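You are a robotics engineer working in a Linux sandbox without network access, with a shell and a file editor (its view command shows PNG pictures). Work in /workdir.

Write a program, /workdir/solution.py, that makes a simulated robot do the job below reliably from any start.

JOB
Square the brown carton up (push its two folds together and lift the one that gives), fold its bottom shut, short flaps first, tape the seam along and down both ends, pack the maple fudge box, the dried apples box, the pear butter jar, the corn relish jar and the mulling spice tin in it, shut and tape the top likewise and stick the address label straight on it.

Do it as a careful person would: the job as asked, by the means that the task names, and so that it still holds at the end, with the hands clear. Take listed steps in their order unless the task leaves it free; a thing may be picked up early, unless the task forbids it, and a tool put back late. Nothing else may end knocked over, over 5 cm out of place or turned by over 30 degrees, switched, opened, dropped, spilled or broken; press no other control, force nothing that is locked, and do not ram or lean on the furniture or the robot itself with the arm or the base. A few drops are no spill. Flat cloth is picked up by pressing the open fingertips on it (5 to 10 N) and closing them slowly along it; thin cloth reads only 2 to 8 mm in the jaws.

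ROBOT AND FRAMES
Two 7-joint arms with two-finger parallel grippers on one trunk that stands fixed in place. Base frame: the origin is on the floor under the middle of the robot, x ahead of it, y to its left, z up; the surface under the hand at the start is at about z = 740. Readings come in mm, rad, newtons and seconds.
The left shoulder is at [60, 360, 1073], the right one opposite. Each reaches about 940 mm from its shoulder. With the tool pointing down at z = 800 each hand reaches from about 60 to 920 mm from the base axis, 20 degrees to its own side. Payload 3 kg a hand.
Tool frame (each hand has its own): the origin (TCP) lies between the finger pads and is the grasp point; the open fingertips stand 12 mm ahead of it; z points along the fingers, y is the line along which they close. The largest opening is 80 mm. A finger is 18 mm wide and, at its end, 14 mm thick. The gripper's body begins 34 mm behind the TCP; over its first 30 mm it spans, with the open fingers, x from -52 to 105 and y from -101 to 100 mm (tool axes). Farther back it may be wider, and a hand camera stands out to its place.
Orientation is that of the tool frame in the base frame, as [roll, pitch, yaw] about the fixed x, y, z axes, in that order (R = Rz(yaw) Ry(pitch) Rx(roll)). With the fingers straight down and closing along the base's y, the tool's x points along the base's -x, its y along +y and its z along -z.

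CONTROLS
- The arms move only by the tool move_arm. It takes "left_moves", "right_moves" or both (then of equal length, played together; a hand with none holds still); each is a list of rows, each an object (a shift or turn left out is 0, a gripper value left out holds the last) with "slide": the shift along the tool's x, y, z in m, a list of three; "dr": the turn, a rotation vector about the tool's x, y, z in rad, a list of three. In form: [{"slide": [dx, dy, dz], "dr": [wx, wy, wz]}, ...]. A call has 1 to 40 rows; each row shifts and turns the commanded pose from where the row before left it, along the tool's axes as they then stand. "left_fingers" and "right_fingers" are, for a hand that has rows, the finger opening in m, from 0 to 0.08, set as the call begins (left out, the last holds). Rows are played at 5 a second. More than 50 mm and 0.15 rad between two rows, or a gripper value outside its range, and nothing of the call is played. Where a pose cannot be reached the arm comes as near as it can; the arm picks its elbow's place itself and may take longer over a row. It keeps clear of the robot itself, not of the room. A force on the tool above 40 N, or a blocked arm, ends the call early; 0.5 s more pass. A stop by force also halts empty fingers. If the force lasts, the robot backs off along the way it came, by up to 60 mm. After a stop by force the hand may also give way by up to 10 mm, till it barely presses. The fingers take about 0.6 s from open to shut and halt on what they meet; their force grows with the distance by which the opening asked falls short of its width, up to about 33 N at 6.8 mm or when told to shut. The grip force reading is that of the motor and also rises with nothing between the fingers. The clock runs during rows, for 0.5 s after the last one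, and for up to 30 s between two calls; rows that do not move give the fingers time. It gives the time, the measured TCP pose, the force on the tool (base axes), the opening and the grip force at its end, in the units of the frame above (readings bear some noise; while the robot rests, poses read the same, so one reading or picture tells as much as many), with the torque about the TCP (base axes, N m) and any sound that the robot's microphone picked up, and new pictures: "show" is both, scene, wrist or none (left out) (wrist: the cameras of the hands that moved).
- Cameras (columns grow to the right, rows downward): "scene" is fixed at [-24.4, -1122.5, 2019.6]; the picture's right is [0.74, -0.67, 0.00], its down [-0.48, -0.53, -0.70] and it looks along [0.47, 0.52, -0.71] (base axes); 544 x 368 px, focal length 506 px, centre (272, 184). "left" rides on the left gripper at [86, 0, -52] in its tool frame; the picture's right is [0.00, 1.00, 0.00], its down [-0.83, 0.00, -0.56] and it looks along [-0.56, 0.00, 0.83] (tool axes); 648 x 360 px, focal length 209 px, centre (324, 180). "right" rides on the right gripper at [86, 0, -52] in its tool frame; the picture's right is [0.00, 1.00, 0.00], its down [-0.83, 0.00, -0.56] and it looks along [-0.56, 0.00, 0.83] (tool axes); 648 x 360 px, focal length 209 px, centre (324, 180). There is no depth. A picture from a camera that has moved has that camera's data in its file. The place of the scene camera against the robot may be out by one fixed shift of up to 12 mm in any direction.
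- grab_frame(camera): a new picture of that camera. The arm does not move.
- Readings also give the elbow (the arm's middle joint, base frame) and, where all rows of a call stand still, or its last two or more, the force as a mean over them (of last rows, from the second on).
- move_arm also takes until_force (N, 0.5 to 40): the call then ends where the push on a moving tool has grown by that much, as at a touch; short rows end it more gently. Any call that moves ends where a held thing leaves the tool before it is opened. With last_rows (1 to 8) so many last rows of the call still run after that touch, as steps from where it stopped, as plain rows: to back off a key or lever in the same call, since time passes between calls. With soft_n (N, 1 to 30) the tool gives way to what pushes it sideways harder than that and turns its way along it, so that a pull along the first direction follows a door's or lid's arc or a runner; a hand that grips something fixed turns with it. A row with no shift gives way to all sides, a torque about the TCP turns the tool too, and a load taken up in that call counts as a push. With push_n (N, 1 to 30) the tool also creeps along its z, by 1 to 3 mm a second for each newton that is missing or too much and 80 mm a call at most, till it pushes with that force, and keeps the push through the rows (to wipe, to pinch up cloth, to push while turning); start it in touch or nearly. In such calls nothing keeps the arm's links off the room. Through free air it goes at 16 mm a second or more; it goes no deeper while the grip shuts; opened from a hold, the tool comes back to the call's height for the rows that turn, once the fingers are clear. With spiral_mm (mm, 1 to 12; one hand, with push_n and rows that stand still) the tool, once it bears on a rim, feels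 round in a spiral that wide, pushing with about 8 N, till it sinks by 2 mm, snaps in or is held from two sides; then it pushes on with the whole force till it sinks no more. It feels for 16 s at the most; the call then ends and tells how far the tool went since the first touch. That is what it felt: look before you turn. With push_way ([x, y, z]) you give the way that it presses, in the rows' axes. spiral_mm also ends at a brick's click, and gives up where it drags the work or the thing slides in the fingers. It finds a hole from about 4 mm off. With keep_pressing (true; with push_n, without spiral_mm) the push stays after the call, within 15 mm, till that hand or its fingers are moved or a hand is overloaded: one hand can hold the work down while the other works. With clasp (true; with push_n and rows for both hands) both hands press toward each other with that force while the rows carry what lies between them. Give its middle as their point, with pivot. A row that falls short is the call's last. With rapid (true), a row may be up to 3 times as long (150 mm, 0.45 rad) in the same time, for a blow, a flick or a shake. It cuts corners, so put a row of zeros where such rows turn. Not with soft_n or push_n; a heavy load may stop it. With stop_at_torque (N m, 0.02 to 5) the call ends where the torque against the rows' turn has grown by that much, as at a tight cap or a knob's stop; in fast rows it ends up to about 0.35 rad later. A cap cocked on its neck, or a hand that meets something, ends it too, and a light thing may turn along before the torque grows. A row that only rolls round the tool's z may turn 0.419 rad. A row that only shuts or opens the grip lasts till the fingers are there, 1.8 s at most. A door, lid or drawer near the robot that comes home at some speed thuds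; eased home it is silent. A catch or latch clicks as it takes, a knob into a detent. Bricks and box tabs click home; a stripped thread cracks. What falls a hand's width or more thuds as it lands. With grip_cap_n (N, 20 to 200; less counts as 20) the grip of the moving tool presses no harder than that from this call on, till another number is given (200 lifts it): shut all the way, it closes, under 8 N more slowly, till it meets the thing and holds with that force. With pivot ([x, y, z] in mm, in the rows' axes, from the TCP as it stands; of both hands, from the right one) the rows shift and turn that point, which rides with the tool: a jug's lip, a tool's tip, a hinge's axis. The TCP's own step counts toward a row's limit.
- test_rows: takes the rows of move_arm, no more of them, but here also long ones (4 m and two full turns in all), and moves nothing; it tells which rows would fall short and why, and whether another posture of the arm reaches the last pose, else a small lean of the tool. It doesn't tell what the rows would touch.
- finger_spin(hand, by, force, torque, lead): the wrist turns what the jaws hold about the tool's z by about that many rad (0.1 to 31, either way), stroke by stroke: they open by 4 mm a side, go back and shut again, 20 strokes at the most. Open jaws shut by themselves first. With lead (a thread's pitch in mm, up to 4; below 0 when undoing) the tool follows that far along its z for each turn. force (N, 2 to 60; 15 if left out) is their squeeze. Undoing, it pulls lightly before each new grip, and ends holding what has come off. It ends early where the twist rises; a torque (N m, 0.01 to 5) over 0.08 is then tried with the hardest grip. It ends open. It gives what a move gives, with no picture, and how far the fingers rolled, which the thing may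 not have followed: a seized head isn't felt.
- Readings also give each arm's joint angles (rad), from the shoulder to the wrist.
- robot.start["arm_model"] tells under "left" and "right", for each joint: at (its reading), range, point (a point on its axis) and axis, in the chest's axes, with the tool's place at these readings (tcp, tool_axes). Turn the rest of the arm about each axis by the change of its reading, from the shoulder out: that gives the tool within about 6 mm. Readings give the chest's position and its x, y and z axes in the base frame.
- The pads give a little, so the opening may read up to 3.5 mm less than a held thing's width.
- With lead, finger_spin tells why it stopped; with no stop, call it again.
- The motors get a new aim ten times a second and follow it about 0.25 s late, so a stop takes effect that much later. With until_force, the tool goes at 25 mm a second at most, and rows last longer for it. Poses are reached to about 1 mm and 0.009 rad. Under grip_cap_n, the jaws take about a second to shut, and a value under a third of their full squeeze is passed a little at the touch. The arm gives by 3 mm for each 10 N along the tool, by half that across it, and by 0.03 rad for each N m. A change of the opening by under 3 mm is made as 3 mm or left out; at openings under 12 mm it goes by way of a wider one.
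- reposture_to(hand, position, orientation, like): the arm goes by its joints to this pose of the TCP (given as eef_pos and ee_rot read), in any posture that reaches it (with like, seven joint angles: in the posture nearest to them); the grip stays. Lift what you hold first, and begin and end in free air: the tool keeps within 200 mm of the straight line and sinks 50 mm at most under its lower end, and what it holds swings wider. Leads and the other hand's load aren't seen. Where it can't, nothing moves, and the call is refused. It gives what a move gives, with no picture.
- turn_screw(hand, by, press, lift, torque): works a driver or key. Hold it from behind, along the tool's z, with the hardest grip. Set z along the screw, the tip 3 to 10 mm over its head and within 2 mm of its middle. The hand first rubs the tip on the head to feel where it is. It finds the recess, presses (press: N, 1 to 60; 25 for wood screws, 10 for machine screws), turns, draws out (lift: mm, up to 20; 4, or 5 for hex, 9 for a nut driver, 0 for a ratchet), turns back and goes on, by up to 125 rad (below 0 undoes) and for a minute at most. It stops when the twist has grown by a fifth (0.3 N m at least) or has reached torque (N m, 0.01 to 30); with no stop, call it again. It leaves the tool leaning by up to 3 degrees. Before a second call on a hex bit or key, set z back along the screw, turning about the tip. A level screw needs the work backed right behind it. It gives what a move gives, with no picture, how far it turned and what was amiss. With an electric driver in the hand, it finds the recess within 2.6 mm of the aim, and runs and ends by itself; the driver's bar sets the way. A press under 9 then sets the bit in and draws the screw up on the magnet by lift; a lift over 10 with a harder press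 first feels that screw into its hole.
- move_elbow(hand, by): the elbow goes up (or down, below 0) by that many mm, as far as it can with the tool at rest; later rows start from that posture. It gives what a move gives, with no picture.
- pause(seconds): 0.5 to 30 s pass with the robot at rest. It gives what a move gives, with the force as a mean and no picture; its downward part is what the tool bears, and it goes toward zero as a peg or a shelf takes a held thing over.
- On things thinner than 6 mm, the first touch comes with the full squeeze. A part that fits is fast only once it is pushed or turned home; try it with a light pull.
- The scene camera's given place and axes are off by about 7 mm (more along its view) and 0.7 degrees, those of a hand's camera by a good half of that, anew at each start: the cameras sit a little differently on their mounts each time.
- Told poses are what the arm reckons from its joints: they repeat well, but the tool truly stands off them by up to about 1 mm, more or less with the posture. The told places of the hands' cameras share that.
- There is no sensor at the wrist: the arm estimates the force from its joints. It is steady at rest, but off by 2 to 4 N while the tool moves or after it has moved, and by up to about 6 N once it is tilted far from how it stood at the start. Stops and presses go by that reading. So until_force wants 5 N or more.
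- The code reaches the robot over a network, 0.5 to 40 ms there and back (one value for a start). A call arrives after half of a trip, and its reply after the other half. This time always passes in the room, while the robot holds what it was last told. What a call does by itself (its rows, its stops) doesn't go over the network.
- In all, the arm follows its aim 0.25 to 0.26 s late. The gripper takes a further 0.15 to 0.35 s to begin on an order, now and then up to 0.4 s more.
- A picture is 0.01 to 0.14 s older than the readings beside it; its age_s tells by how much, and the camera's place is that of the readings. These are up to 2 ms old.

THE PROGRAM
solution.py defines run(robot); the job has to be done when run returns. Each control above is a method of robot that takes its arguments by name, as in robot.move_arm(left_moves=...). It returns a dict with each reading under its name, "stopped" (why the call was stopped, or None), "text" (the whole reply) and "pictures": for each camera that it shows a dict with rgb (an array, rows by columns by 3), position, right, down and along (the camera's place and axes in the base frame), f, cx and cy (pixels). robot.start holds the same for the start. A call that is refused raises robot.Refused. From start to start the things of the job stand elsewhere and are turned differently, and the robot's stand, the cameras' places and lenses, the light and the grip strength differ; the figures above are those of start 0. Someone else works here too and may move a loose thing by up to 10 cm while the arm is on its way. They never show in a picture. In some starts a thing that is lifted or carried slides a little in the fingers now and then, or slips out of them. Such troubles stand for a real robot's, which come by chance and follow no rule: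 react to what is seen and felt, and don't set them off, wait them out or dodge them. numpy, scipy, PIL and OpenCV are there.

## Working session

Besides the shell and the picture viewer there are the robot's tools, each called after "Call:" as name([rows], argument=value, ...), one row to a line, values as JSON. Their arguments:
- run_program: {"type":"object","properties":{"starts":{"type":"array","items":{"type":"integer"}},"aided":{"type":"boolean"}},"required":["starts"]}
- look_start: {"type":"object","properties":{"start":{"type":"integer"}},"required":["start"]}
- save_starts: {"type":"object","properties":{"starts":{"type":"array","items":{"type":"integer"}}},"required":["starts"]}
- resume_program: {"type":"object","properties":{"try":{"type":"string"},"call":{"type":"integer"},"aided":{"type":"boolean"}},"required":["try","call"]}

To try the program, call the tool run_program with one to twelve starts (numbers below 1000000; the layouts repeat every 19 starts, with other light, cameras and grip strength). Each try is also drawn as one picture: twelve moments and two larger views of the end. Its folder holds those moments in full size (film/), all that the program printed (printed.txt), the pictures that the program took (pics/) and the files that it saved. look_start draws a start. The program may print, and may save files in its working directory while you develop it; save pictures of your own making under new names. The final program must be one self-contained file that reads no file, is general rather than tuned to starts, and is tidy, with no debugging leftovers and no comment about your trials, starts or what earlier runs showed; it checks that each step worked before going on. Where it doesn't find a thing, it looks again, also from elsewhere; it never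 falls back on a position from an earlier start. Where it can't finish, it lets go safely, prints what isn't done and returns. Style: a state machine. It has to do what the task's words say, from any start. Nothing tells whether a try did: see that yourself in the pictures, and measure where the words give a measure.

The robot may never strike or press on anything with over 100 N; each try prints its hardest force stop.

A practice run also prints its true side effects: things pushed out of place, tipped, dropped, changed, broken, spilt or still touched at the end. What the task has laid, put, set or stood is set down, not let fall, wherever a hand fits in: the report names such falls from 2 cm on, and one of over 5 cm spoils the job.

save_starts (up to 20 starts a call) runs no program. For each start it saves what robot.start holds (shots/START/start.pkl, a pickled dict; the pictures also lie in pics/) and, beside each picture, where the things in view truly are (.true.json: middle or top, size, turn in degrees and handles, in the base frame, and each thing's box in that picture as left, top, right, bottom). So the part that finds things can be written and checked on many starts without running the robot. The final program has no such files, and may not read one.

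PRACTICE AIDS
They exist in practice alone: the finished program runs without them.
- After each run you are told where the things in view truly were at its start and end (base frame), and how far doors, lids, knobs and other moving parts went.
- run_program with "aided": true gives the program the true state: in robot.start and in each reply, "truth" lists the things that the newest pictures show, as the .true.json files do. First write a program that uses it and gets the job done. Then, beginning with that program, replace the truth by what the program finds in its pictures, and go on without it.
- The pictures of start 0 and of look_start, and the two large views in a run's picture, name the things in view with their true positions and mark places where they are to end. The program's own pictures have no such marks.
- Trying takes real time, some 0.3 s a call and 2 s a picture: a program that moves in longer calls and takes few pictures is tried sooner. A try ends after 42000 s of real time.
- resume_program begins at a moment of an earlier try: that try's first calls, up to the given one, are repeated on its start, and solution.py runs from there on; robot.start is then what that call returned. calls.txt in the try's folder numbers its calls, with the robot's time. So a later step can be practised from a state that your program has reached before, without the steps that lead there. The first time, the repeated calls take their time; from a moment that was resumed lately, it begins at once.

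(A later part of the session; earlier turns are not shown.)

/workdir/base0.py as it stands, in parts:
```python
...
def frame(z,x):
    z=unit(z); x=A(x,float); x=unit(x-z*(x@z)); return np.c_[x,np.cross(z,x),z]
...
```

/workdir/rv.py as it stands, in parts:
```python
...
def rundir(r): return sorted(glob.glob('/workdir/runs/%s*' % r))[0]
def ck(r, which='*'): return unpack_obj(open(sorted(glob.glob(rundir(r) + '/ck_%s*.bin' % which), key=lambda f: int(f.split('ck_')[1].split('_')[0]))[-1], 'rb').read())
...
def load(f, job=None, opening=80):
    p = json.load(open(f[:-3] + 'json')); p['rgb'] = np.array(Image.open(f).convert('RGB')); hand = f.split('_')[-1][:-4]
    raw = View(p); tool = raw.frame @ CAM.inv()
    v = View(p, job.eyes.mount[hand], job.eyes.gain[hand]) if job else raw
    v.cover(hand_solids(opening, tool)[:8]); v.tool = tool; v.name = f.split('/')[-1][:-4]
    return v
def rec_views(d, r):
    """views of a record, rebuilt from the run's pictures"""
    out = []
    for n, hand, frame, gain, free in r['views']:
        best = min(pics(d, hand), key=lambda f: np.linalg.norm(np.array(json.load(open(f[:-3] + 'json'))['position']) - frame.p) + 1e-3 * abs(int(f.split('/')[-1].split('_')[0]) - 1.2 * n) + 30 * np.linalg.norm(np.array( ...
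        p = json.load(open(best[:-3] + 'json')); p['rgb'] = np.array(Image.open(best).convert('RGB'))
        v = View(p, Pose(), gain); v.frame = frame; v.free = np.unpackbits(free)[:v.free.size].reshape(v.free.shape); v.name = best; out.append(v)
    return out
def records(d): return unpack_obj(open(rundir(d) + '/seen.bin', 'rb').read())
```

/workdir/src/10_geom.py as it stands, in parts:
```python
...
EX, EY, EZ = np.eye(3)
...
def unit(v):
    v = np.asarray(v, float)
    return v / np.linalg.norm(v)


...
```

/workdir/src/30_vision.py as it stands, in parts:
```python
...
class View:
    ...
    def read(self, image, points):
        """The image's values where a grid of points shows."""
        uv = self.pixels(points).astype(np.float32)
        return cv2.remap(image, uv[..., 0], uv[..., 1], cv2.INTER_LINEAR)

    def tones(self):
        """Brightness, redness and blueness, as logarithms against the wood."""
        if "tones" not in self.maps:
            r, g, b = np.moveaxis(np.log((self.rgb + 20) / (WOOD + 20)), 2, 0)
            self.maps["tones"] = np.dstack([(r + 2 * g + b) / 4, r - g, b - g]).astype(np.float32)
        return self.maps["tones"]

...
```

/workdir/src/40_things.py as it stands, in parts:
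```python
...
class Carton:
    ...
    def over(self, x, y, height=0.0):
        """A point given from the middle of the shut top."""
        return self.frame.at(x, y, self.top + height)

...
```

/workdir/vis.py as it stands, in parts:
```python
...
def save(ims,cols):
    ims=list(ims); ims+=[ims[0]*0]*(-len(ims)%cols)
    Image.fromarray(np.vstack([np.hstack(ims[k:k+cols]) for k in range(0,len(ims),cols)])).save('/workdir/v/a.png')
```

```bash
cd /workdir && cat src/dbg.py offline.py fake.py rv.py h_deep.py; ls; ls runs | tail -20
```

```text
# ---------------------------------------------------------------- debugging
import io, pickle, base64, zlib, time, traceback
np.set_printoptions(precision=1, suppress=True, linewidth=200)
CHECKPOINT, STOP_AT, HOOK = None, (), None
TRUTH, NOW, RECORDS = {}, {}, []
def log(*a):
    with open("log.txt", "a") as f: print(*a, file=f)
def short(n):
    w = n.split()[2:]
    return ("k" if w[0] == "back" else w[0][0]) + w[1][0]
class Spy:
    def __init__(s, robot, n=0):
        s.robot, s.n, s.start, s.Refused, s.t, s.last = robot, n, robot.start, robot.Refused, 0, ""
    def __getattr__(s, name):
        def call(**k):
            try: r = getattr(s.robot, name)(**k)
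            finally: s.n += 1
            s.t = r.get("time_s", s.t)
            if name == "grab_frame":
                if s.last != name: NOW.clear()
                for t in r.get("truth", []): TRUTH[t["name"]] = NOW[t["name"]] = t
                r["pictures"][k["camera"]]["n"] = s.n
            else:
                out = "  #%d t=%.0f" % (s.n, s.t) + (" repose" if name == "reposture_to" else "")
                for h in HANDS:
                    if h + "_moves" in k or k.get("hand") == h:
                        p = np.array(r[h + "_eef_pos"])
                        out += " %s%s e%s F%s w%.1f" % (h[0].upper(), np.round(p).astype(int), p - s.body.aim[h].p, np.array(r[h + "_contact_force"]), r[h + "_width"])
                known = ("time_s", "left_", "right_", "chest", "left joints", "right joints", "stops so far")
                log(out, " | ".join(l for l in r["text"].split("\n") if not l.startswith(known))[:260])
            s.last = name
            return r
        return call
class Packer(pickle.Pickler):
    def persistent_id(s, o):
        if isinstance(o, Spy): return "SPY"
        if isinstance(o, type) and o.__name__ in globals() and o.__module__ == Pose.__module__: return o.__name__
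def pack_obj(o):
    f = io.BytesIO(); Packer(f).dump(o); return zlib.compress(f.getvalue())
def unpack_obj(b, spy=None):
    u = pickle.Unpickler(io.BytesIO(zlib.decompress(b))); u.persistent_load = lambda k: spy if k == "SPY" else globals()[k]
    return u.load()
_develop = Eyes.develop
def develop(s, shot):
    v = _develop(s, shot); v.meta = (shot[1].get("n"), shot[0], v.frame, s.gain[shot[0]], np.packbits(v.free)); return v
Eyes.develop = develop
def flaps_now():
    return " ".join(sorted("%s%d" % (short(n), t["now"]) for n, t in NOW.items() if "now" in t and n.startswith("brown carton") and t["now"] != 0))
def off(name, frame, key="centre"):
    t = NOW.get(name)
    return "-" if not t else "%s yaw%+.0f tilt%d" % (frame.inv() @ vec(*(t[key][0] if key == "handles" else t[key])), wrap(t["yaw"] - frame.yaw, 180), t["tilt"])
SCORE = [0]
_fit = fit
def fit(*a, **k):
    r = _fit(*a, **k); SCORE[0] = r[1]; return r
def spy_on(name, tell):
    inner = getattr(Skills, name)
    def outer(s, *a, **k):
        views = next(x for x in a if isinstance(x, list) and isinstance(x[0], View)); t0 = time.process_time()
        rec = dict(kind=name, state=s.state, views=[v.meta for v in views], args=copy.deepcopy([x for x in a if x is not views]), carton=copy.deepcopy(s.carton), flat=s.layout.flat, gun=s.layout.gun, truth=dict(NOW))
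        RECORDS.append(rec)
        try:
            r = inner(s, *a, **k); return r
        finally:
            rec["after"] = copy.deepcopy(s.carton)
            log(" >#%d %s %s sc%.2f %.1fs" % (s.body.robot.n, name, tell(s, *a), SCORE[0], time.process_time() - t0))
    setattr(Skills, name, outer)
spy_on("see_good", lambda s, g, *a: "%s %s true %s" % (g.name[:5], g.frame.p[:2], off(g.name, g.frame)))
for _n in ("see_flat", "see_lying"): spy_on(_n, lambda s, *a: "%s %.1f true %s %s" % (s.layout.flat.p[:2], s.layout.flat.yaw, off("brown carton", s.layout.flat), flaps_now()))
spy_on("see_gun", lambda s, *a: "%s %.1f true %s" % (s.layout.gun.p[:2], s.layout.gun.yaw, off("red tape gun", s.layout.gun, "handles")))
spy_on("see_carton", lambda s, *a: "%s %.1f sk%d %s true %s %s" % (s.carton.frame.p[:2], s.carton.frame.yaw, s.carton.skew, np.array(s.carton.upper, int), off("brown carton", s.carton.frame), flaps_now()))
_handle = Skills.see_handle
def see_handle(s):
    r = _handle(s); log(" >#%d handle %s true %s" % (s.body.robot.n, r, off("red tape gun", s.body.pose(RIGHT), "handles"))); return r
Skills.see_handle = see_handle
def run(robot):
    if CHECKPOINT:
        spy = Spy(robot, CHECKPOINT[0]); job = unpack_obj(base64.b64decode(CHECKPOINT[1]), spy)
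    else:
        spy = Spy(robot); job = Job(spy)
    spy.body = job.body
    if HOOK: HOOK(job)
    while job.state and job.state not in STOP_AT:
        state = job.state; t0 = time.time()
        log("== %s #%d t=%.0f" % (state, spy.n, spy.t))
        try: job.step()
        except Exception: print(traceback.format_exc()[-900:]); job.state = None
        if state == "survey" and job.layout:
            L = job.layout; NOW.update(TRUTH)
            log(" > edges", L.front, L.left, "sites", L.flat_site.p[:2], L.work_site.p[:2], "label", off("address label", L.label), "flat", off("brown carton", L.flat), "gun", off("red tape gun", L.gun, "handles"), *[off(g.name, g.frame)[:12] for g in L.goods])
        if job.state:
            job.body.state = {k: v for k, v in job.body.state.items() if k not in ("pictures", "truth")}
            open("ck_%d_%s.bin" % (spy.n, job.state), "wb").write(pack_obj(job))
        open("seen.bin", "wb").write(pack_obj(RECORDS))
        log("   (%.0f s)" % (time.time() - t0))
    print("ended #%d t=%.0f" % (spy.n, spy.t))
"""runs the job on a stand-in robot with perfect perception; tells reach and clearances"""
import glob,pickle,sys,time
from dev import truth0
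for f in sorted(glob.glob('/workdir/src/[0-9]*.py')): exec(compile(open(f).read(),f,'exec'))
np.set_printoptions(precision=0,suppress=True,linewidth=200)
S0=pickle.load(open('/workdir/shots/0/start.pkl','rb'))
CH={h:Chain(S0['arm_model'][h],Pose(S0['chest position'])) for h in HANDS}
Q0={h:np.array(S0[h+'_joint angles']) for h in HANDS}
src=open('/workdir/fake.py').read(); exec(src[src.index('def _parts'):src.index('def log_call')].replace("print(s.n,s.tag,","(fails or bad or s.loud) and print(' ',s.n,s.tag,").replace("print(s.n,'repose',None if q is None else np.degrees(q).round()); ",""))
Fake.loud=False
class Never(Exception): pass
Fake.Refused=Never
EDGE={0:(540,350),1:(540,350),8:(540,300),9:(540,300),11:(540,300),10:(540,350),13:(590,450),17:(590,450),12:(540,450),15:(540,450),18:(540,450)}
def require(c,m): pass
Eyes.look=lambda s,*h:[]
Eyes.shoot=lambda s,h:None
Body.heard=lambda s,x:True
for n in ('see_good','see_flat','see_carton','see_gun','gun_sits_well'): setattr(Skills,n,lambda *a,**k:True)
Skills.see_lying=lambda s,v,a:75 if a[0]>40 else 23
Skills.see_handle=lambda s:np.zeros(3)
Skills.bear_on=lambda s,p,lean,way,lag:(s.roll((*p,lean)),vec(*p)+vec(*way)*2)[1]
def draw_out(s,good,hand,pose,shift,_d=Skills.draw_out): _d(s,good,hand,pose,shift); good.frame=good.frame.moved(shift/2)
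Skills.draw_out=draw_out
def simulate(i,limit=3,loud=()):
    T=truth0(i); fr=lambda n:level(*T[n]['centre'][:2],740,T[n]['yaw'])
    r=Fake(); r.limit=limit; job=Job(r); goods=the_goods()
    for g in goods: g.frame=fr(g.name)
    r.tag='survey'
    for st in STATIONS[:3]: job.visit(st)
    L=job.layout=Layout(job.body,EDGE.get(i,(540,400)),fr('address label')@level(0,0,0,90)@Pose((-57,0,0)),level(720,-690,740,10),fr('brown carton'),goods)
    print('LAYOUT',i,L.work_site.p[:2]); job.state='clear'
    while job.state:
        r.tag=job.state; r.loud=job.state in loud
        r.obst={'table':(Pose(),(L.front,-1000,700),(1200,L.left,740)),'feeder':(L.label,(0,-59,0),(141,59,75))}
        if job.state in('drag','square','stand'): del r.obst['table']
        if job.state in('label',): del r.obst['feeder']
        if job.state not in('clear','pack'):
            for g in goods:
                if not g.packed: r.obst[g.name[:3]]=(g.frame,(-g.length/2,-g.width/2,0),(g.length/2,g.width/2,g.height))
        job.step()
    print('   t',round(r.t),'calls',r.n)
"""offline stand-in for the robot: traces the rows by IK, tells reach and clearances"""
exec(open('/workdir/off.py').read())
import itertools
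def _parts(w):
    h=w/2
    return [((-10,h,-12),(10,h+15,12)),((-10,-h-15,-12),(10,-h,12)),((-10,h,-37),(10,h+26,-12)),((-10,-h-26,-37),(10,-h,-12)),
      ((-17,-102,-58),(17,102,-37)),((-25,-102,-80),(25,102,-58)),((-31,-102,-102),(31,102,-80)),((-52,-15,-82),(-28,15,-48)),((75,-16,-88),(112,16,-52)),((30,-16,-106),(100,16,-80))]
PN=['tip','tip','fing','fing','body1','body2','body3','black','cam','bracket']
def _pts(lo,hi,s=9):
    ax=[np.linspace(a,b,max(2,int((b-a)/s)+1)) for a,b in zip(lo,hi)]
    g=np.array(list(itertools.product(*ax))); on=((g==lo)|(g==hi)).any(1); return g[on]
_C={}
def hand_pts(w):
    w=round(w)
    if w not in _C:
        ps=[_pts(np.array(a,float),np.array(b,float)) for a,b in _parts(w)]
        _C[w]=(np.vstack(ps),np.concatenate([[n]*len(p) for n,p in zip(PN,ps)]))
    return _C[w]
def boxd(P,lo,hi):
    d=np.maximum(np.array(lo)-P,P-np.array(hi)); return np.linalg.norm(np.maximum(d,0),axis=1)+np.minimum(d.max(1),0)
def balls(h,q):
    T,pt,ax=CH[h].forward(q); out=[]
    for z in (-140,-170,-205,-235): out.append((T.at(0,0,z),46 if z>-150 else 52,'wrist'))
    out.append((pt[5],62,'j6'))
    el=pt[3]
    for s in np.linspace(0.15,1,7): out.append((pt[5]+(el-pt[5])*s,58+12*s,'fore'))
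    for s in np.linspace(0.2,1,4): out.append((el+(pt[0]-el)*s,72,'upper'))
    return out
class Fake:
    Refused=Exception
    def __init__(s,q=None,w=(80,80)):
        s.q=dict(q or Q0); s.w=dict(zip(HANDS,w)); s.cmd={h:CH[h].forward(s.q[h])[0] for h in HANDS}; s.n=0; s.t=0
        s.obst={}; s.held={}; s.tag=''; s.limit=12
        s.start=dict(s.reply(),arm_model=S0['arm_model']); s.start['chest position']=S0['chest position']
    def reply(s):
        r={'stopped':None,'text':'','time_s':s.t,'pictures':{c:None for c in ('left','right','scene')}}
        for h in HANDS:
            r[h+'_eef_pos']=s.cmd[h].p; r[h+'_ee_rot']=Rotation.from_matrix(s.cmd[h].R).as_euler('xyz'); r[h+'_contact_force']=np.zeros(3); r[h+'_width']=s.w[h]; r[h+'_joint angles']=s.q[h]
        return r
    def check(s,worst):
        def note(k,d): worst[k]=min(worst.get(k,1e9),d)
        W={}; Bl={h:balls(h,s.q[h]) for h in HANDS}
        for h in HANDS:
            p,n=hand_pts(s.w[h]); 
            if h in s.held: p=np.vstack([p,s.held[h]]); n=np.concatenate([n,['held']*len(s.held[h])])
            W[h]=(s.cmd[h]@p,n)
        for h,o in ((LEFT,RIGHT),(RIGHT,LEFT)):
            P,n=W[h]; Q=s.cmd[o].inv()@P
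            if np.linalg.norm(s.cmd[h].p-s.cmd[o].p)<600:
                for (lo,hi),m in zip(_parts(s.w[o]),PN):
                    d=boxd(Q,lo,hi); i=d.argmin(); note('%s%s-%s%s'%(h[0].upper(),n[i],o[0].upper(),m),d[i])
            for c,r,m in Bl[o]:
                d=np.linalg.norm(P-c,axis=1)-r; i=d.argmin(); note('%s%s-%s%s'%(h[0].upper(),n[i],o[0].upper(),m),d[i])
            for name,(F,lo,hi) in s.obst.items():
                k=~np.isin(n,['tip']); d=boxd(F.inv()@P[k],lo,hi); i=d.argmin(); note('%s%s-%s'%(h[0].upper(),n[k][i],name),d[i])
                for c,r,m in Bl[h]: note('%s%s-%s'%(h[0].upper(),m,name),boxd((F.inv()@c)[None],lo,hi)[0]-r)
        for c,r,m in Bl[LEFT]:
            for c2,r2,m2 in Bl[RIGHT]: note('L%s-R%s'%(m,m2),np.linalg.norm(c-c2)-r-r2)
    def move_arm(s,**k):
        s.n+=1; worst={}; fails=[]
        n=len(k.get('left_moves') or k.get('right_moves'))
        for h in HANDS:
            if h+'_fingers' in k: s.w[h]=k[h+'_fingers']*1000
        for i in range(n):
            for h in HANDS:
                if h+'_moves' in k:
                    r=k[h+'_moves'][i]; s.cmd[h]=s.cmd[h]@Pose(np.array(r['slide'])*1000,Rotation.from_rotvec(r['dr']).as_matrix())
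                    q=CH[h].solve(s.cmd[h],s.q[h])
                    if q is None: fails.append(h[0].upper()+str(i))
                    else: s.q[h]=q
            s.check(worst)
        s.t+=n*0.2+0.5
        bad=sorted((d,k) for k,d in worst.items() if d<s.limit)[:5]
        print(s.n,s.tag,' '.join('%s%s'%(h[0].upper(),np.degrees(s.q[h]).round().astype(int).tolist()) for h in HANDS if h+'_moves' in k).replace(', ',' '),('UNREACH %s..%s/%d'%(fails[0],fails[-1],n)) if fails else '',' '.join('%s:%d'%(k,d) for d,k in bad))
        return s.reply()
    def reposture_to(s,hand,position,orientation,like):
        s.n+=1; P=Pose(position,Rotation.from_euler('xyz',orientation).as_matrix()); q=CH[hand].solve(P,like,rounds=100)
        print(s.n,'repose',None if q is None else np.degrees(q).round()); s.q[hand]=q; s.cmd[hand]=P; return s.reply()
    def grab_frame(s,camera): return s.reply()
    def pause(s,seconds): return s.reply()
def log_call(*a): pass
def log_picture(*a): pass
def tell(*a): pass
def where(*a): pass
def say(*a): pass
TABLE=(Pose(),(540,-1000,700),(1200,450,740))
# helpers to replay pictures of a run offline
import glob, json, sys
from PIL import Image
for f in sorted(glob.glob('/workdir/src/[0-9]*.py')) + ['/workdir/src/dbg.py']: exec(compile(open(f).read(), f, 'exec'))
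exec(open('/workdir/vis.py').read().split("def draw(")[1].join(["def draw(", ""]))
CAM = Pose((86, 0, -52), axes((-0.56, 0, 0.83), (0, 1, 0)))
def rundir(r): return sorted(glob.glob('/workdir/runs/%s*' % r))[0]
def ck(r, which='*'): return unpack_obj(open(sorted(glob.glob(rundir(r) + '/ck_%s*.bin' % which), key=lambda f: int(f.split('ck_')[1].split('_')[0]))[-1], 'rb').read())
def pics(r, cam='*'): return sorted(glob.glob(rundir(r) + '/pics/*_%s.png' % cam), key=lambda f: (int(f.split('/')[-1].split('_')[0]), f))
def load(f, job=None, opening=80):
    p = json.load(open(f[:-3] + 'json')); p['rgb'] = np.array(Image.open(f).convert('RGB')); hand = f.split('_')[-1][:-4]
    raw = View(p); tool = raw.frame @ CAM.inv()
    v = View(p, job.eyes.mount[hand], job.eyes.gain[hand]) if job else raw
    v.cover(hand_solids(opening, tool)[:8]); v.tool = tool; v.name = f.split('/')[-1][:-4]
    return v
def rec_views(d, r):
    """views of a record, rebuilt from the run's pictures"""
    out = []
    for n, hand, frame, gain, free in r['views']:
        best = min(pics(d, hand), key=lambda f: np.linalg.norm(np.array(json.load(open(f[:-3] + 'json'))['position']) - frame.p) + 1e-3 * abs(int(f.split('/')[-1].split('_')[0]) - 1.2 * n) + 30 * np.linalg.norm(np.array(json.load(open(f[:-3] + 'json'))['along']) - frame.R[:, 2]))
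        p = json.load(open(best[:-3] + 'json')); p['rgb'] = np.array(Image.open(best).convert('RGB'))
        v = View(p, Pose(), gain); v.frame = frame; v.free = np.unpackbits(free)[:v.free.size].reshape(v.free.shape); v.name = best; out.append(v)
    return out
def records(d): return unpack_obj(open(rundir(d) + '/seen.bin', 'rb').read())
def HOOK(job):
    body=job.body
    def tell(n):
        job.eyes.look(RIGHT); t=NOW.get("red tape gun")
        T=body.pose(RIGHT).inv()
        if t:
            h,c=T@vec(*t["handles"][0]),T@vec(*t["centre"])
            log(" >",n,"handle",h,"centre",c,"pivot %.1f"%math.degrees(math.atan2(c[2]-h[2],h[0]-c[0])),"tq",body.state["right_torque"],"gf",body.state["right_grasp_force"])
    job.stand_by(RIGHT)
    grip=Pose((46,0,13.5),down(0))
    for height in (920, 835):
        body.travel({RIGHT: (job.layout.gun @ grip).raised(height)}, height, fingers={RIGHT: 50})
        job.see_gun(job.eyes.look(RIGHT))
    pose=job.layout.gun @ grip
    body.go(RIGHT, pose.raised(835), pose.moved(EZ*8), step=10, until_force=12)
    for d in (4,2,0,-1.5,-3):
        body.go(RIGHT, pose.moved(EZ*d), step=2)
    body.go(RIGHT, pose.moved(EZ*-1.5), step=2)
    tell("down")
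    body.grip(RIGHT,0,grip_cap_n=200); tell("shut")
    body.shift(RIGHT, EZ * 30, step=5); tell("30")
    body.shift(RIGHT, EZ * 60, step=14); tell("90")
    body.go(RIGHT, GUN_UP, step=14, swing=3); tell("up")
    body.go(RIGHT, GUN_ASIDE, swing=4); tell("aside")
    body.go(RIGHT, GUN_UP, swing=4); tell("up")
    body.go(RIGHT, pose.moved(EZ*60), step=20); tell("60")
    body.go(RIGHT, pose, step=6); tell("0")
    body.grip(RIGHT,50); body.shift(RIGHT,EZ*80); tell("off")
    job.state=None

base0.py
dev.py
e0.py
e1.py
e2.py
e3.py
e4.py
e5.py
e6.py
ex.py
fake.py
h_chop.py
h_deep.py
h_skew.py
lay.py
mk.sh
off.py
offline.py
old
pics
plan_test.py
runs
rv.py
shots
solution.py
src
start0
strip.py
t_goods.py
t_survey.py
v
vis.py
vw.py
058_start9
059_start9
060_start9
061_start9
062_start38
062_start39
062_start40
062_start41
062_start42
062_start43
062_start44
062_start45
062_start46
062_start48
062_start49
062_start50
063_start42
064_start42
065_start42
066_start40
```

```bash
cd /workdir && ls runs/065_start42 runs/064_start42 | head -60; awk '/== long_flaps/,/== label/' runs/065_start42/log.txt | cut -c1-170 | head -90
```

```text
runs/064_start42:
calls.txt
ck_253_pack.bin
ck_270_pack.bin
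ck_287_pack.bin
ck_304_pack.bin
ck_321_pack.bin
ck_321_top_short.bin
ck_333_long_flaps.bin
film
film.png
log.txt
pics
printed.txt
seen.bin
solution.py

runs/065_start42:
calls.txt
ck_350_tape.bin
ck_405_label.bin
ck_417_label.bin
ck_429_wipe.bin
ck_449_finish.bin
film
film.png
log.txt
pics
printed.txt
seen.bin
solution.py
== long_flaps #333 t=0
  #334 t=731 L[649 -31 977] e[0.3 0.7 0.3] F[-1.6  0.2 -0.3] w79.9 R[ 608 -295  964] e[-0.5 -0.1  0.1] F[ 1.7 -1.7 -0.3] w69.9 
 >#336 see_carton [639.2 -73.3] 165.4 sk92 [-77  57 -77  55] true [-1.9 75.7 57. ] yaw-0 tilt90 ft-78 kb90 kt-77 kw92 lt57 lw87 rt55 rw87 sc0.65 2.5s
  #337 t=736 L[650 -33 921] e[-0.2 -0.5 -0.5] F[-0.9 -0.5  1.4] w79.9 R[ 629 -224  841] e[ 0.1 -0.  -0.1] F[ 5.4 -0.2 -1.2] w69.9 
  #338 t=738 L[650 -34 861] e[ 0.7 -0.8  1.6] F[-1.7 -0.1  5.9] w79.5 
  #339 t=746 R[ 655 -125  865] e[0.4 0.5 4. ] F[ 6.6 -1.3 12.2] w69.9 
  #340 t=748 L[650 -33 986] e[-0.3 -0.5 -0.4] F[-1.1 -0.3  1.6] w79.9 
  #341 t=752 L[657  75 842] e[ 0.  -0.6 -0.5] F[2.3 0.1 4.3] w79.9 
  #342 t=757 L[631 -27 903] e[ 0.5 -0.4  0.7] F[1.5 4.2 3.1] w79.9 
  #343 t=759 L[649  42 986] e[ 0.1 -0.4 -0.1] F[ 0.1 -1.   1.2] w79.9 
  #344 t=762 L[598   0 930] e[ 0.7 -0.7  0.4] F[-1.6  1.   0.5] w79.9 
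  #345 t=767 L[579 -68 871] e[-0.3 -2.6  2.8] F[-2.4 -2.1  4.8] w79.5 
  #346 t=768 R[ 636 -196  870] e[ 0.2 -0.3  0.6] F[2.1 1.5 0.1] w69.9 
  #347 t=769 L[579 -68 870] e[-0.2 -2.4  8.8] F[-5.8  3.3 17.4] w79.5 
  #348 t=774 R[ 735 -222  985] e[ 0.3 -0.   0.5] F[ 0.6 -0.9 -0.7] w79.9 
 >#350 see_carton [638.4 -71.2] 165.2 sk92 [90 90 92 90] true [-3.6 77.5 57. ] yaw-0 tilt90 fb90 ft90 kb90 kt90 kw92 lb89 lt90 rb89 rt90 rw87 sc0.62 2.2s
   (87 s)
== tape #350 t=774
  #351 t=780 R[ 540 -480 1059] e[ 0.5 -0.3 -1.2] F[-0.3 -1.1  0.9] w79.9 
  #352 t=782 repose R[ 540 -481 1060] e[-0.5 -0.3  0.8] F[-1.2  0.5 -0.5] w79.9 
  #353 t=786 R[ 715 -629  920] e[0.3 1.  0.2] F[ 0.5 -0.1  0.2] w55.1 
 >#354 see_gun [ 671.8 -644.5] 18.8 true [ 1.3  0.  29. ] yaw+0 tilt0 sc0.79 0.7s
  #355 t=788 R[ 718 -629  835] e[ 0.3  0.2 -0.2] F[-1.9 -0.4  0.2] w55.1 
 >#356 see_gun [ 671.  -644.9] 18.6 true [ 2.2  0.2 29. ] yaw+0 tilt0 sc0.79 0.7s
  #357 t=792 R[ 716 -630  770] e[ 0.  -0.6  0.4] F[-1.8 -0.5 -1.7] w55.1 
  #358 t=794 R[ 717 -629  769] e[ 0.4  0.3 -0.3] F[-1.9 -0.9 -1.5] w21.8 
 >#359 handle [13.   0.6] true [46.3 -0.   0.2] yaw+0 tilt0
  #360 t=796 R[ 716 -630  799] e[-0.7 -0.1 -0.3] F[-0.4  2.  -6.6] w21.8 
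 >#361 handle [13.5  1. ] true [45.2  0.   0.1] yaw+0 tilt0
  #362 t=801 R[ 649 -520 1060] e[-0.6 -0.4  0.3] F[-0.9 -0.4 -4.5] w21.8 
  #363 t=805 R[ 649 -520 1060] e[-0.9 -0.5  0.4] F[ 2.5  0.1 -3.9] w21.8 
 >#364 handle [11.   0.8] true [46.1 -0.3 -0.3] yaw-0 tilt75
  #365 t=813 R[ 870 -132  967] e[-1.8  0.6  0.9] F[ 3.4 -0.3 -3.9] w21.8 
 >#366 handle [19.  -2.5] true [45.1  0.5 -0.1] yaw+0 tilt90
  #367 t=815 R[ 851 -131  972] e[ 0.2 -0.2  0. ] F[ 5.4 -1.2 -1.2] w21.8 heard: rip
  #368 t=816 R[ 849 -131  973] e[ 0.8 -1.1  0.9] F[ 8.4 -0.2 -2. ] w21.8 
  #369 t=823 R[ 798 -116 1059] e[ 0.5 -0.   0.9] F[ 2.5 -1.1 -3.4] w21.8 heard: rip, rip
 >#370 handle [18.  -2.6] true [44.8  0.1  0.3] yaw-0 tilt90
  #371 t=824 R[ 798 -116 1052] e[0.5 0.2 0.5] F[ 3.7 -1.6 -5.6] w21.8 
  #372 t=825 R[ 797 -116 1048] e[-0.3  0.4  0.5] F[ 3.5 -0.8 -4.6] w21.8 
  #373 t=826 R[ 798 -117 1047] e[ 0.5 -0.6  2.2] F[ 3.7 -2.  -0.6] w21.8 
  #374 t=830 R[ 706  -92 1046] e[-0.2  0.6  2.1] F[ 4.5 -0.1  5.2] w21.8 heard: rip, rip, rip, rip
  #375 t=832 L[561 -60 896] e[ 0.3  0.2 -0.5] F[-2.2  1.3  0.2] w79.9 
  #376 t=834 L[576  80 896] e[-0.6 -0.7 -0.1] F[-1.5  2.3  0.8] w20.0 
  #377 t=837 L[626   0 881] e[ 0.  -1.3  0.4] F[ 0.5 -0.8  2.3] w20.0 
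  #378 t=839 L[627   0 869] e[ 0.5 -0.5  4.6] F[-0.3  0.4 13.2] w20.0 
 >#379 handle [11.  0.] true [45.9  0.4 -0.3] yaw-0 tilt90
  #380 t=847 R[ 558  -50 1058] e[ 1.5  0.3 10.2] F[ 5.9 -4.1 24.3] w22.2 heard: rip, rip, rip, rip
  #381 t=857 R[ 414  -11 1014] e[-0.3  1.2 -0.1] F[ 3.2 -0.1 -2.2] w22.2 heard: rip
  #382 t=860 R[385  -4 975] e[-0.3  0.5  0.2] F[ 4.7 -2.2 -1.3] w22.2 
  #383 t=861 R[393  -6 974] e[-1.1  0.9 -0.1] F[ 1.4 -1.5 -3.3] w22.2 
  #384 t=864 R[393  -6 934] e[-1.4  1.3  0.7] F[ 0.9 -2.1 -4.4] w22.2 
  #385 t=867 R[421 -14 958] e[-1.2  0.6  0.7] F[ 0.4  0.1 -3.8] w22.2 heard: snap, rip, snap
  #386 t=869 R[390  -6 958] e[-0.3  0.3  1. ] F[ 3.9 -1.1 -2.5] w22.2 
  #387 t=870 R[ 381   -3 1035] e[-0.6  0.6  1.2] F[ 2.1  0.4 -4. ] w22.2 
  #388 t=872 L[626   0 905] e[ 0.  -0.9  0.6] F[-0.7  0.8  3.1] w20.0 
  #389 t=877 L[ 519  328 1060] e[-0.9 -1.5  0.3] F[-1.  -2.4  0. ] w79.9 
  #390 t=881 repose L[ 520  330 1060] e[ 0.4  1.5 -0.5] F[-0.2 -0.1  1.7] w79.9 
  #391 t=886 R[ 815 -118 1144] e[-0.1  0.8  1. ] F[ 3.5 -0.2 -4. ] w22.2 
  #392 t=894 R[ 649 -519 1063] e[-1.4  1.   2.8] F[-0.2  1.3 -4.4] w21.8 
  #393 t=896 R[ 649 -520 1062] e[-1.4 -0.1  2.3] F[-0.3  1.5 -5.9] w21.8 
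 >#394 handle [11.5  1.2] true [45.6 -0.2 -0.6] yaw+0 tilt1
  #395 t=899 R[ 716 -630  843] e[-2.2 -0.8  3.3] F[-1.9 -1.4 -6.3] w21.8 
 >#396 handle [8.  2.6] true [46.5  0.4 -0.7] yaw-0 tilt1
  #397 t=900 R[ 718 -629  785] e[-0.6 -0.3 -0.1] F[-1.3 -2.  -4.3] w21.8 
  #398 t=902 R[ 718 -629  770] e[-0.4 -0.4  1.2] F[ 0.2 -0.4 -3. ] w21.8 
  #399 t=904 R[ 718 -629  769] e[-0.3 -0.2 -0.2] F[-0.4 -0.7 -0.9] w55.1 
  #400 t=905 R[ 719 -628  860] e[ 0.5  0.7 -0.3] F[-1.5 -1.1 -1.9] w55.1 
  #401 t=908 R[ 540 -479 1061] e[0.5 1.3 0.8] F[-0.4 -0.8 -0.6] w79.9 
  #402 t=909 repose R[ 540 -480 1061] e[-0.5 -1.2 -0.1] F[-0.3 -0.7 -0.5] w79.9 
  #403 t=913 L[544  78 986] e[ 0.7 -0.3  1. ] F[ 0.4  2.3 -0.4] w79.9 R[ 734 -221  986] e[ 1.1 -0.5  1. ] F[-0.6 -0.7 -2.1] w79.9 
 >#405 see_carton [638.  -70.5] 165.0 sk92 [90 90 90 90] true [-4.4 78.  57. ] yaw-0 tilt90 ft90 kt90 kw92 lb89 lt90 lw87 rb89 rt90 rw87 sc0.47 2.2s
   (319 s)
== label #405 t=913
```

```bash
cd /workdir && cat strip.py t_survey.py | head -70; cat runs/066_start40/log.txt | cut -c1-190 | tail -32
```

```text
#!/usr/bin/env python3
# strip.py run cam n scale cols [crop] [rot]
import sys,glob
from PIL import Image
run,cam,n,sc,cols=sys.argv[1],sys.argv[2],sys.argv[3],float(sys.argv[4]),int(sys.argv[5])
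d=sorted(glob.glob(f'/workdir/runs/{run}*'))[-1]
fs=sorted(glob.glob(f'{d}/pics/*{cam}.png'),key=lambda f:(int(f.split('/')[-1].split('_')[0]),f))
if ':' in n: a,b=n.split(':'); fs=fs[int(a) if a else None:int(b) if b else None]
elif ',' in n: fs=[fs[int(k)] for k in n.split(',') if k]
else: fs=fs[-int(n):]
ims=[]
from PIL import ImageDraw
for f in fs:
    im=Image.open(f).convert('RGB')
    if len(sys.argv)>6 and sys.argv[6]!='-': im=im.crop(tuple(map(int,sys.argv[6].split(','))))
    if len(sys.argv)>7: im=im.rotate(180)
    im=im.resize((int(im.width*sc),int(im.height*sc)),Image.LANCZOS); ImageDraw.Draw(im).text((3,3),f.split('/')[-1][:-4],fill=(0,0,255)); ims.append(im)
w=max(i.width for i in ims); h=max(i.height for i in ims)
W=Image.new('RGB',(w*min(cols,len(ims)),h*((len(ims)+cols-1)//cols)))
for j,i in enumerate(ims): W.paste(i,((j%cols)*w,(j//cols)*h))
W.save('/workdir/v/a.png'); print(W.size)
exec(open('/workdir/rv.py').read())
import resource
def survey_run(r):
    fs=[f for f in pics(r) if 'scene' not in f and not f.split('/')[-1].startswith('000')][:6]
    V=[load(f) for f in fs]; hands=[v.name.split('_')[1] for v in V]
    t=time.time(); m=find_mounts([(h,v,v.tool,80) for h,v in zip(hands,V)]); print('mounts',time.time()-t,{h:m[h].p for h in m})
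    class E: pass
    job=E(); job.eyes=E(); job.eyes.mount=m; job.eyes.gain={}
    grid = table_grid(np.arange(600, 900, 6), np.arange(-600, 280, 6), TABLE)
    for h in HANDS: job.eyes.gain[h]=WOOD/np.median(np.vstack([v.read(v.rgb, grid)[v.read(v.free, grid) > 0] for k,v in zip(hands,V) if k==h]),0)
    return [load(f,job) for f in fs]
  #136 t=312 repose R[ 540 -480 1060] e[ 0.  -0.4 -1.5] F[0.3 0.1 1.5] w79.9 
  #137 t=315 R[ 782 -617  920] e[-0.1  0.6 -0.2] F[-2.  -0.7 -0.8] w50.0 
 >#138 see_gun [ 741.5 -639.8] 20.6 true [ 0.4 -0.4 29. ] yaw+0 tilt0 sc0.79 0.7s
  #139 t=317 R[ 784 -623  835] e[-0.1  0.3 -0.4] F[-0.6  0.  -0.4] w50.0 
 >#140 see_gun [ 740.2 -640.6] 20.7 true [ 1.9 -0.  29. ] yaw+0 tilt0 sc0.80 0.7s
  #141 t=322 R[ 783 -625  762] e[-0.  -0.3  0.5] F[-1.3  1.3  1.6] w50.0 
  #142 t=323 R[ 783 -625  758] e[-0.  -0.7  0.2] F[ 0.  -0.8  2.4] w50.0 
  #143 t=323 R[ 783 -625  756] e[-0.2 -0.2  0.3] F[0.  0.3 1.2] w50.0 
  #144 t=324 R[ 784 -625  754] e[ 0.4 -0.3  0.6] F[0.  0.7 0.9] w50.0 
  #145 t=325 R[ 784 -625  752] e[ 0.4 -0.5  0.3] F[-1.3  0.7  0.9] w50.0 
  #146 t=326 R[ 784 -625  752] e[ 0.4 -0.6  1.6] F[-1.5  1.   3.5] w49.8 
  #147 t=326 R[ 783 -625  752] e[-0.  -0.4  0.2] F[-0.8  0.3  0.4] w50.0 
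 > down handle [ 43.9   0.6 -16.7] centre [-49.6  18.2 -16.9] pivot -0.1 tq [-0.12, -0.05, 0.19] gf 0.0
  #149 t=328 R[ 783 -624  752] e[0.2 0.4 0. ] F[-0.7 -1.2  0.4] w22.0 
 > shut handle [ 43.5  -0.5 -17. ] centre [-50.1  17.2 -17. ] pivot -0.0 tq [-0.16, -0.17, 0.17] gf 21.8
  #151 t=330 R[ 784 -624  782] e[ 0.6  0.3 -0.2] F[-1.3 -0.5 -4.9] w22.0 
 > 30 handle [ 42.9  -0.5 -19.2] centre [-50.7  17.  -15.2] pivot 2.5 tq [-0.15, 0.23, 0.07] gf 21.9
  #153 t=332 R[ 783 -624  842] e[ 0.2  0.4 -0.3] F[-0.4 -1.4 -4.6] w22.0 
 > 90 handle [ 43.5  -0.3 -19.3] centre [-50.1  17.1 -15.3] pivot 2.5 tq [-0.21, 0.31, -0.06] gf 21.7
  #155 t=336 R[ 650 -520 1060] e[ 0.1  0.  -0.3] F[ 1.3 -0.6 -2.7] w22.0 
 > up handle [ 43.2   0.  -19.1] centre [-50.8  17.1 -15.5] pivot 2.2 tq [-0.08, 0.56, -0.05] gf 22.1
  #157 t=341 R[ 650 -520 1061] e[0.2 0.2 0.6] F[ 1.6 -0.9 -3.2] w22.0 
 > aside handle [ 43.2  -0.3 -18.7] centre [-50.8  17.  -15.1] pivot 2.2 tq [-0.19, 0.41, -0.08] gf 21.6
  #159 t=345 R[ 650 -521 1060] e[ 0.2 -0.8  0.3] F[ 0.  -0.2 -3.9] w22.0 
 > up handle [ 43.2  -0.1 -18.8] centre [-50.9  17.6 -14.6] pivot 2.5 tq [-0.13, 0.37, -0.03] gf 21.9
  #161 t=349 R[ 784 -625  815] e[ 1.2 -0.2  1.5] F[-0.6 -1.6 -3.9] w22.0 
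 > 60 handle [ 43.2  -0.1 -19. ] centre [-49.9  17.  -15. ] pivot 2.5 tq [-0.05, 0.26, -0.11] gf 22.0
  #163 t=351 R[ 785 -625  755] e[ 1.5 -0.5  1.9] F[ 2.  -1.4  0.6] w22.0 
 > 0 handle [ 43.1   0.4 -18.3] centre [-50.9  16.9 -14.8] pivot 2.1 tq [0.05, 0.05, 0.22] gf 22.3
  #165 t=353 R[ 785 -624  755] e[ 1.4 -0.1  1.3] F[ 0.7 -0.9  0. ] w50.0 
  #166 t=354 R[ 784 -624  834] e[0.7 0.2 0.6] F[ 0.6 -1.3 -1.3] w50.0 
 > off handle [43.4 -1.4 65. ] centre [-49.7  15.7  65.2] pivot 0.1 tq [0.07, 0.06, -0.01] gf 0.1
```

```bash
cd /workdir && ls runs/065_start42/pics/*.png | sed 's/.*\///' | tr '\n' ' '; rm -f v/a.png; python3 - <<'E'
exec(open('/workdir/rv.py').read())
R=records('065')
job=ck('065','405')
r=[r for r in R if r['kind']=='see_carton' and r['state']=='tape'][-1]
V=rec_views('065',r)
from PIL import Image
ims=[np.clip(v.rgb,0,255).astype(np.uint8) for v in V]
Image.fromarray(np.hstack(ims)).save('v/a.png')
E
```

```text
383_right.png 385_left.png 386_right.png 400_left.png 401_right.png 405_right.png 408_right.png 411_right.png 413_right.png 416_right.png 418_right.png 422_right.png 432_right.png 448_right.png 450_right.png 458_left.png 459_right.png 464_left.png 465_right.png 471_left.png 472_right.png 504_left.png 505_right.png 
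```

View /workdir/v/a.png

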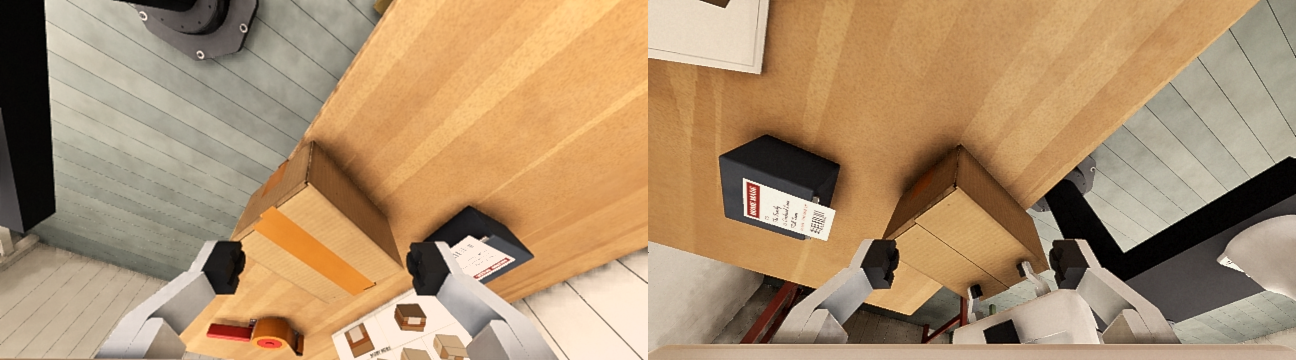

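```bash
cd /workdir && rm -f v/a.png; python3 - <<'E'
exec(open('/workdir/rv.py').read())
job=ck('065','405'); c=job.carton
np.set_printoptions(precision=2)
ims=[]
for n in ('400_left','401_right','458_left','459_right'):
    v=load(rundir('065')+'/pics/%s.png'%n,job); ims.append(np.clip(v.rgb,0,255).astype(np.uint8))
    for name,line,normal in (('seam',[(x,0) for x in range(-95,96,10)],EZ),('far',[(-108.5,-h) for h in range(6,70,6)],-c.frame.R[:,0]),('near',[(108.5,-h) for h in range(6,70,6)],c.frame.R[:,0])):
        g=np.array([[c.over(x,y,h) for x,h in line] for y in (-45,-12,12,45)])
        t=v.read(v.tones(),g); free=v.read(v.free,g).min(0)
        d=(t[1]+t[2]-t[0]-t[3])/2
        print(n,name,'cos %.2f'%(unit(v.frame.p-g[1].mean(0))@normal),'blue',(d[:,2]*free*100).astype(int),'red',(d[:,1]*free*100).astype(int))
Image.fromarray(np.hstack(ims[2:])).save('v/a.png')
E
```

```text
400_left seam cos 0.14 blue [ 2  0  0  1  0  0  0  0 -1  0  0  0  0  0  0  0 -1 -1  0  0] red [-1  0  0  0  0  1  0  0  0  0  0  0  0  0  0  0  0  0  0  0]
400_left far cos -0.97 blue [ 0  0  1 -8  2  1  0  0  0  0  0] red [ 0 -1 -1  4 -2  0  0  0  0  0  0]
400_left near cos 0.61 blue [  2   0   0   0   0   0   1   0 -17 -45 -43] red [ 0  0  0  0  0  0  0  0 10 24 22]
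401_right seam cos 0.57 blue [  0   0   1   0   2   0   1   0   0   0   0   0   0   0   0  -5 -25 -28 -28 -11] red [ 0  0  0  0  0  0  0  0  0  0  0  1  0  0  0  2 11 19  9 10]
401_right far cos 0.30 blue [  0   1  -1  -1  -4   0   0  -2  -7 -22 -31] red [ 0  0  0  0  0  2  0  1  6 20 23]
401_right near cos -0.73 blue [ -8 -13 -11 -14 -13  -2   0   5  -1  -1   3] red [ 6 10  8  9  9  0  0 -2  0 -1 -4]
458_left seam cos 0.59 blue [-42 -42 -42 -43 -45 -45 -46 -47 -49 -49 -51 -52 -51 -51 -50 -50 -48 -46 -44 -42] red [19 20 19 19 20 21 21 21 22 22 22 22 23 23 22 22 22 21 21 20]
458_left far cos -0.74 blue [-39 -24  -9   0   0   3  19  22  21  27  28] red [ 19  12   2   0   0   0  -7 -10 -11 -15 -18]
458_left near cos 0.29 blue [ -6  -1   0   0   0   0   0  -2 -12 -20 -18] red [ 2  0  0  0  0  0  0  4 10 15 15]
459_right seam cos 0.57 blue [  0 -19 -23 -30 -35 -38 -38 -39 -36 -36 -32 -32 -33 -32 -30 -27 -28 -24 -24 -25] red [ 0 10 12 16 17 20 19 20 19 18 17 18 18 17 15 15 15 14 13 15]
459_right far cos 0.30 blue [  0 -38 -38 -37 -36 -30 -39 -35 -33 -30 -33] red [ 0 23 21 19 22 18 21 22 22 20 25]
459_right near cos -0.72 blue [-33 -24 -13  -6  -4  -4   1  13  16  16  21] red [ 19  14   7   1   2   0  -1  -8  -9 -11 -15]
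```

View /workdir/v/a.png

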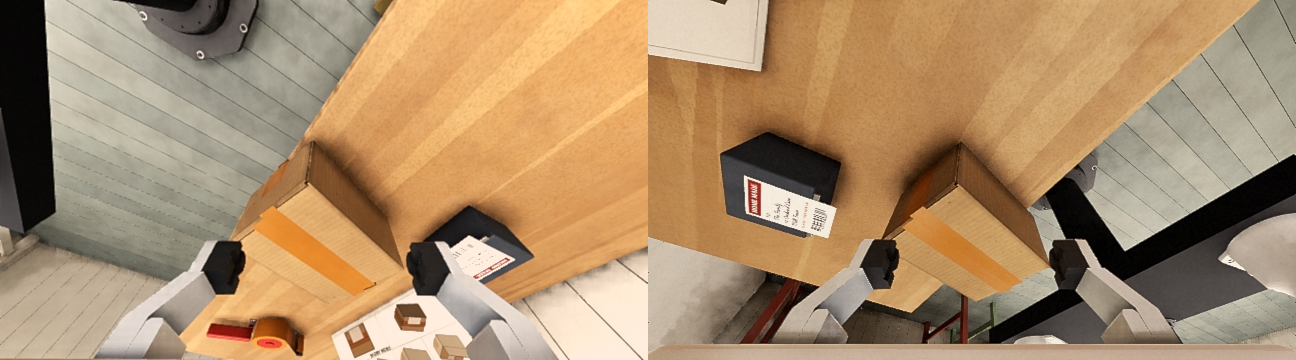

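```bash
cd /workdir && rm -f v/a.png; ls runs/065_start42/film; python3 - <<'E'
from PIL import Image
a=Image.open('runs/065_start42/pics/458_left.png').crop((200,120,420,320)).resize((660,600),Image.LANCZOS)
b=Image.open('runs/065_start42/pics/504_left.png').crop((200,120,420,320)).resize((660,600),Image.LANCZOS)
W=Image.new('RGB',(1320,600)); W.paste(a,(0,0)); W.paste(b,(660,0)); W.save('v/a.png')
E
```

```text
00_538s.png
01_567s.png
02_599s.png
03_666s.png
04_702s.png
05_746s.png
06_788s.png
07_830s.png
08_877s.png
09_973s.png
10_1030s.png
11_1032s.png
```

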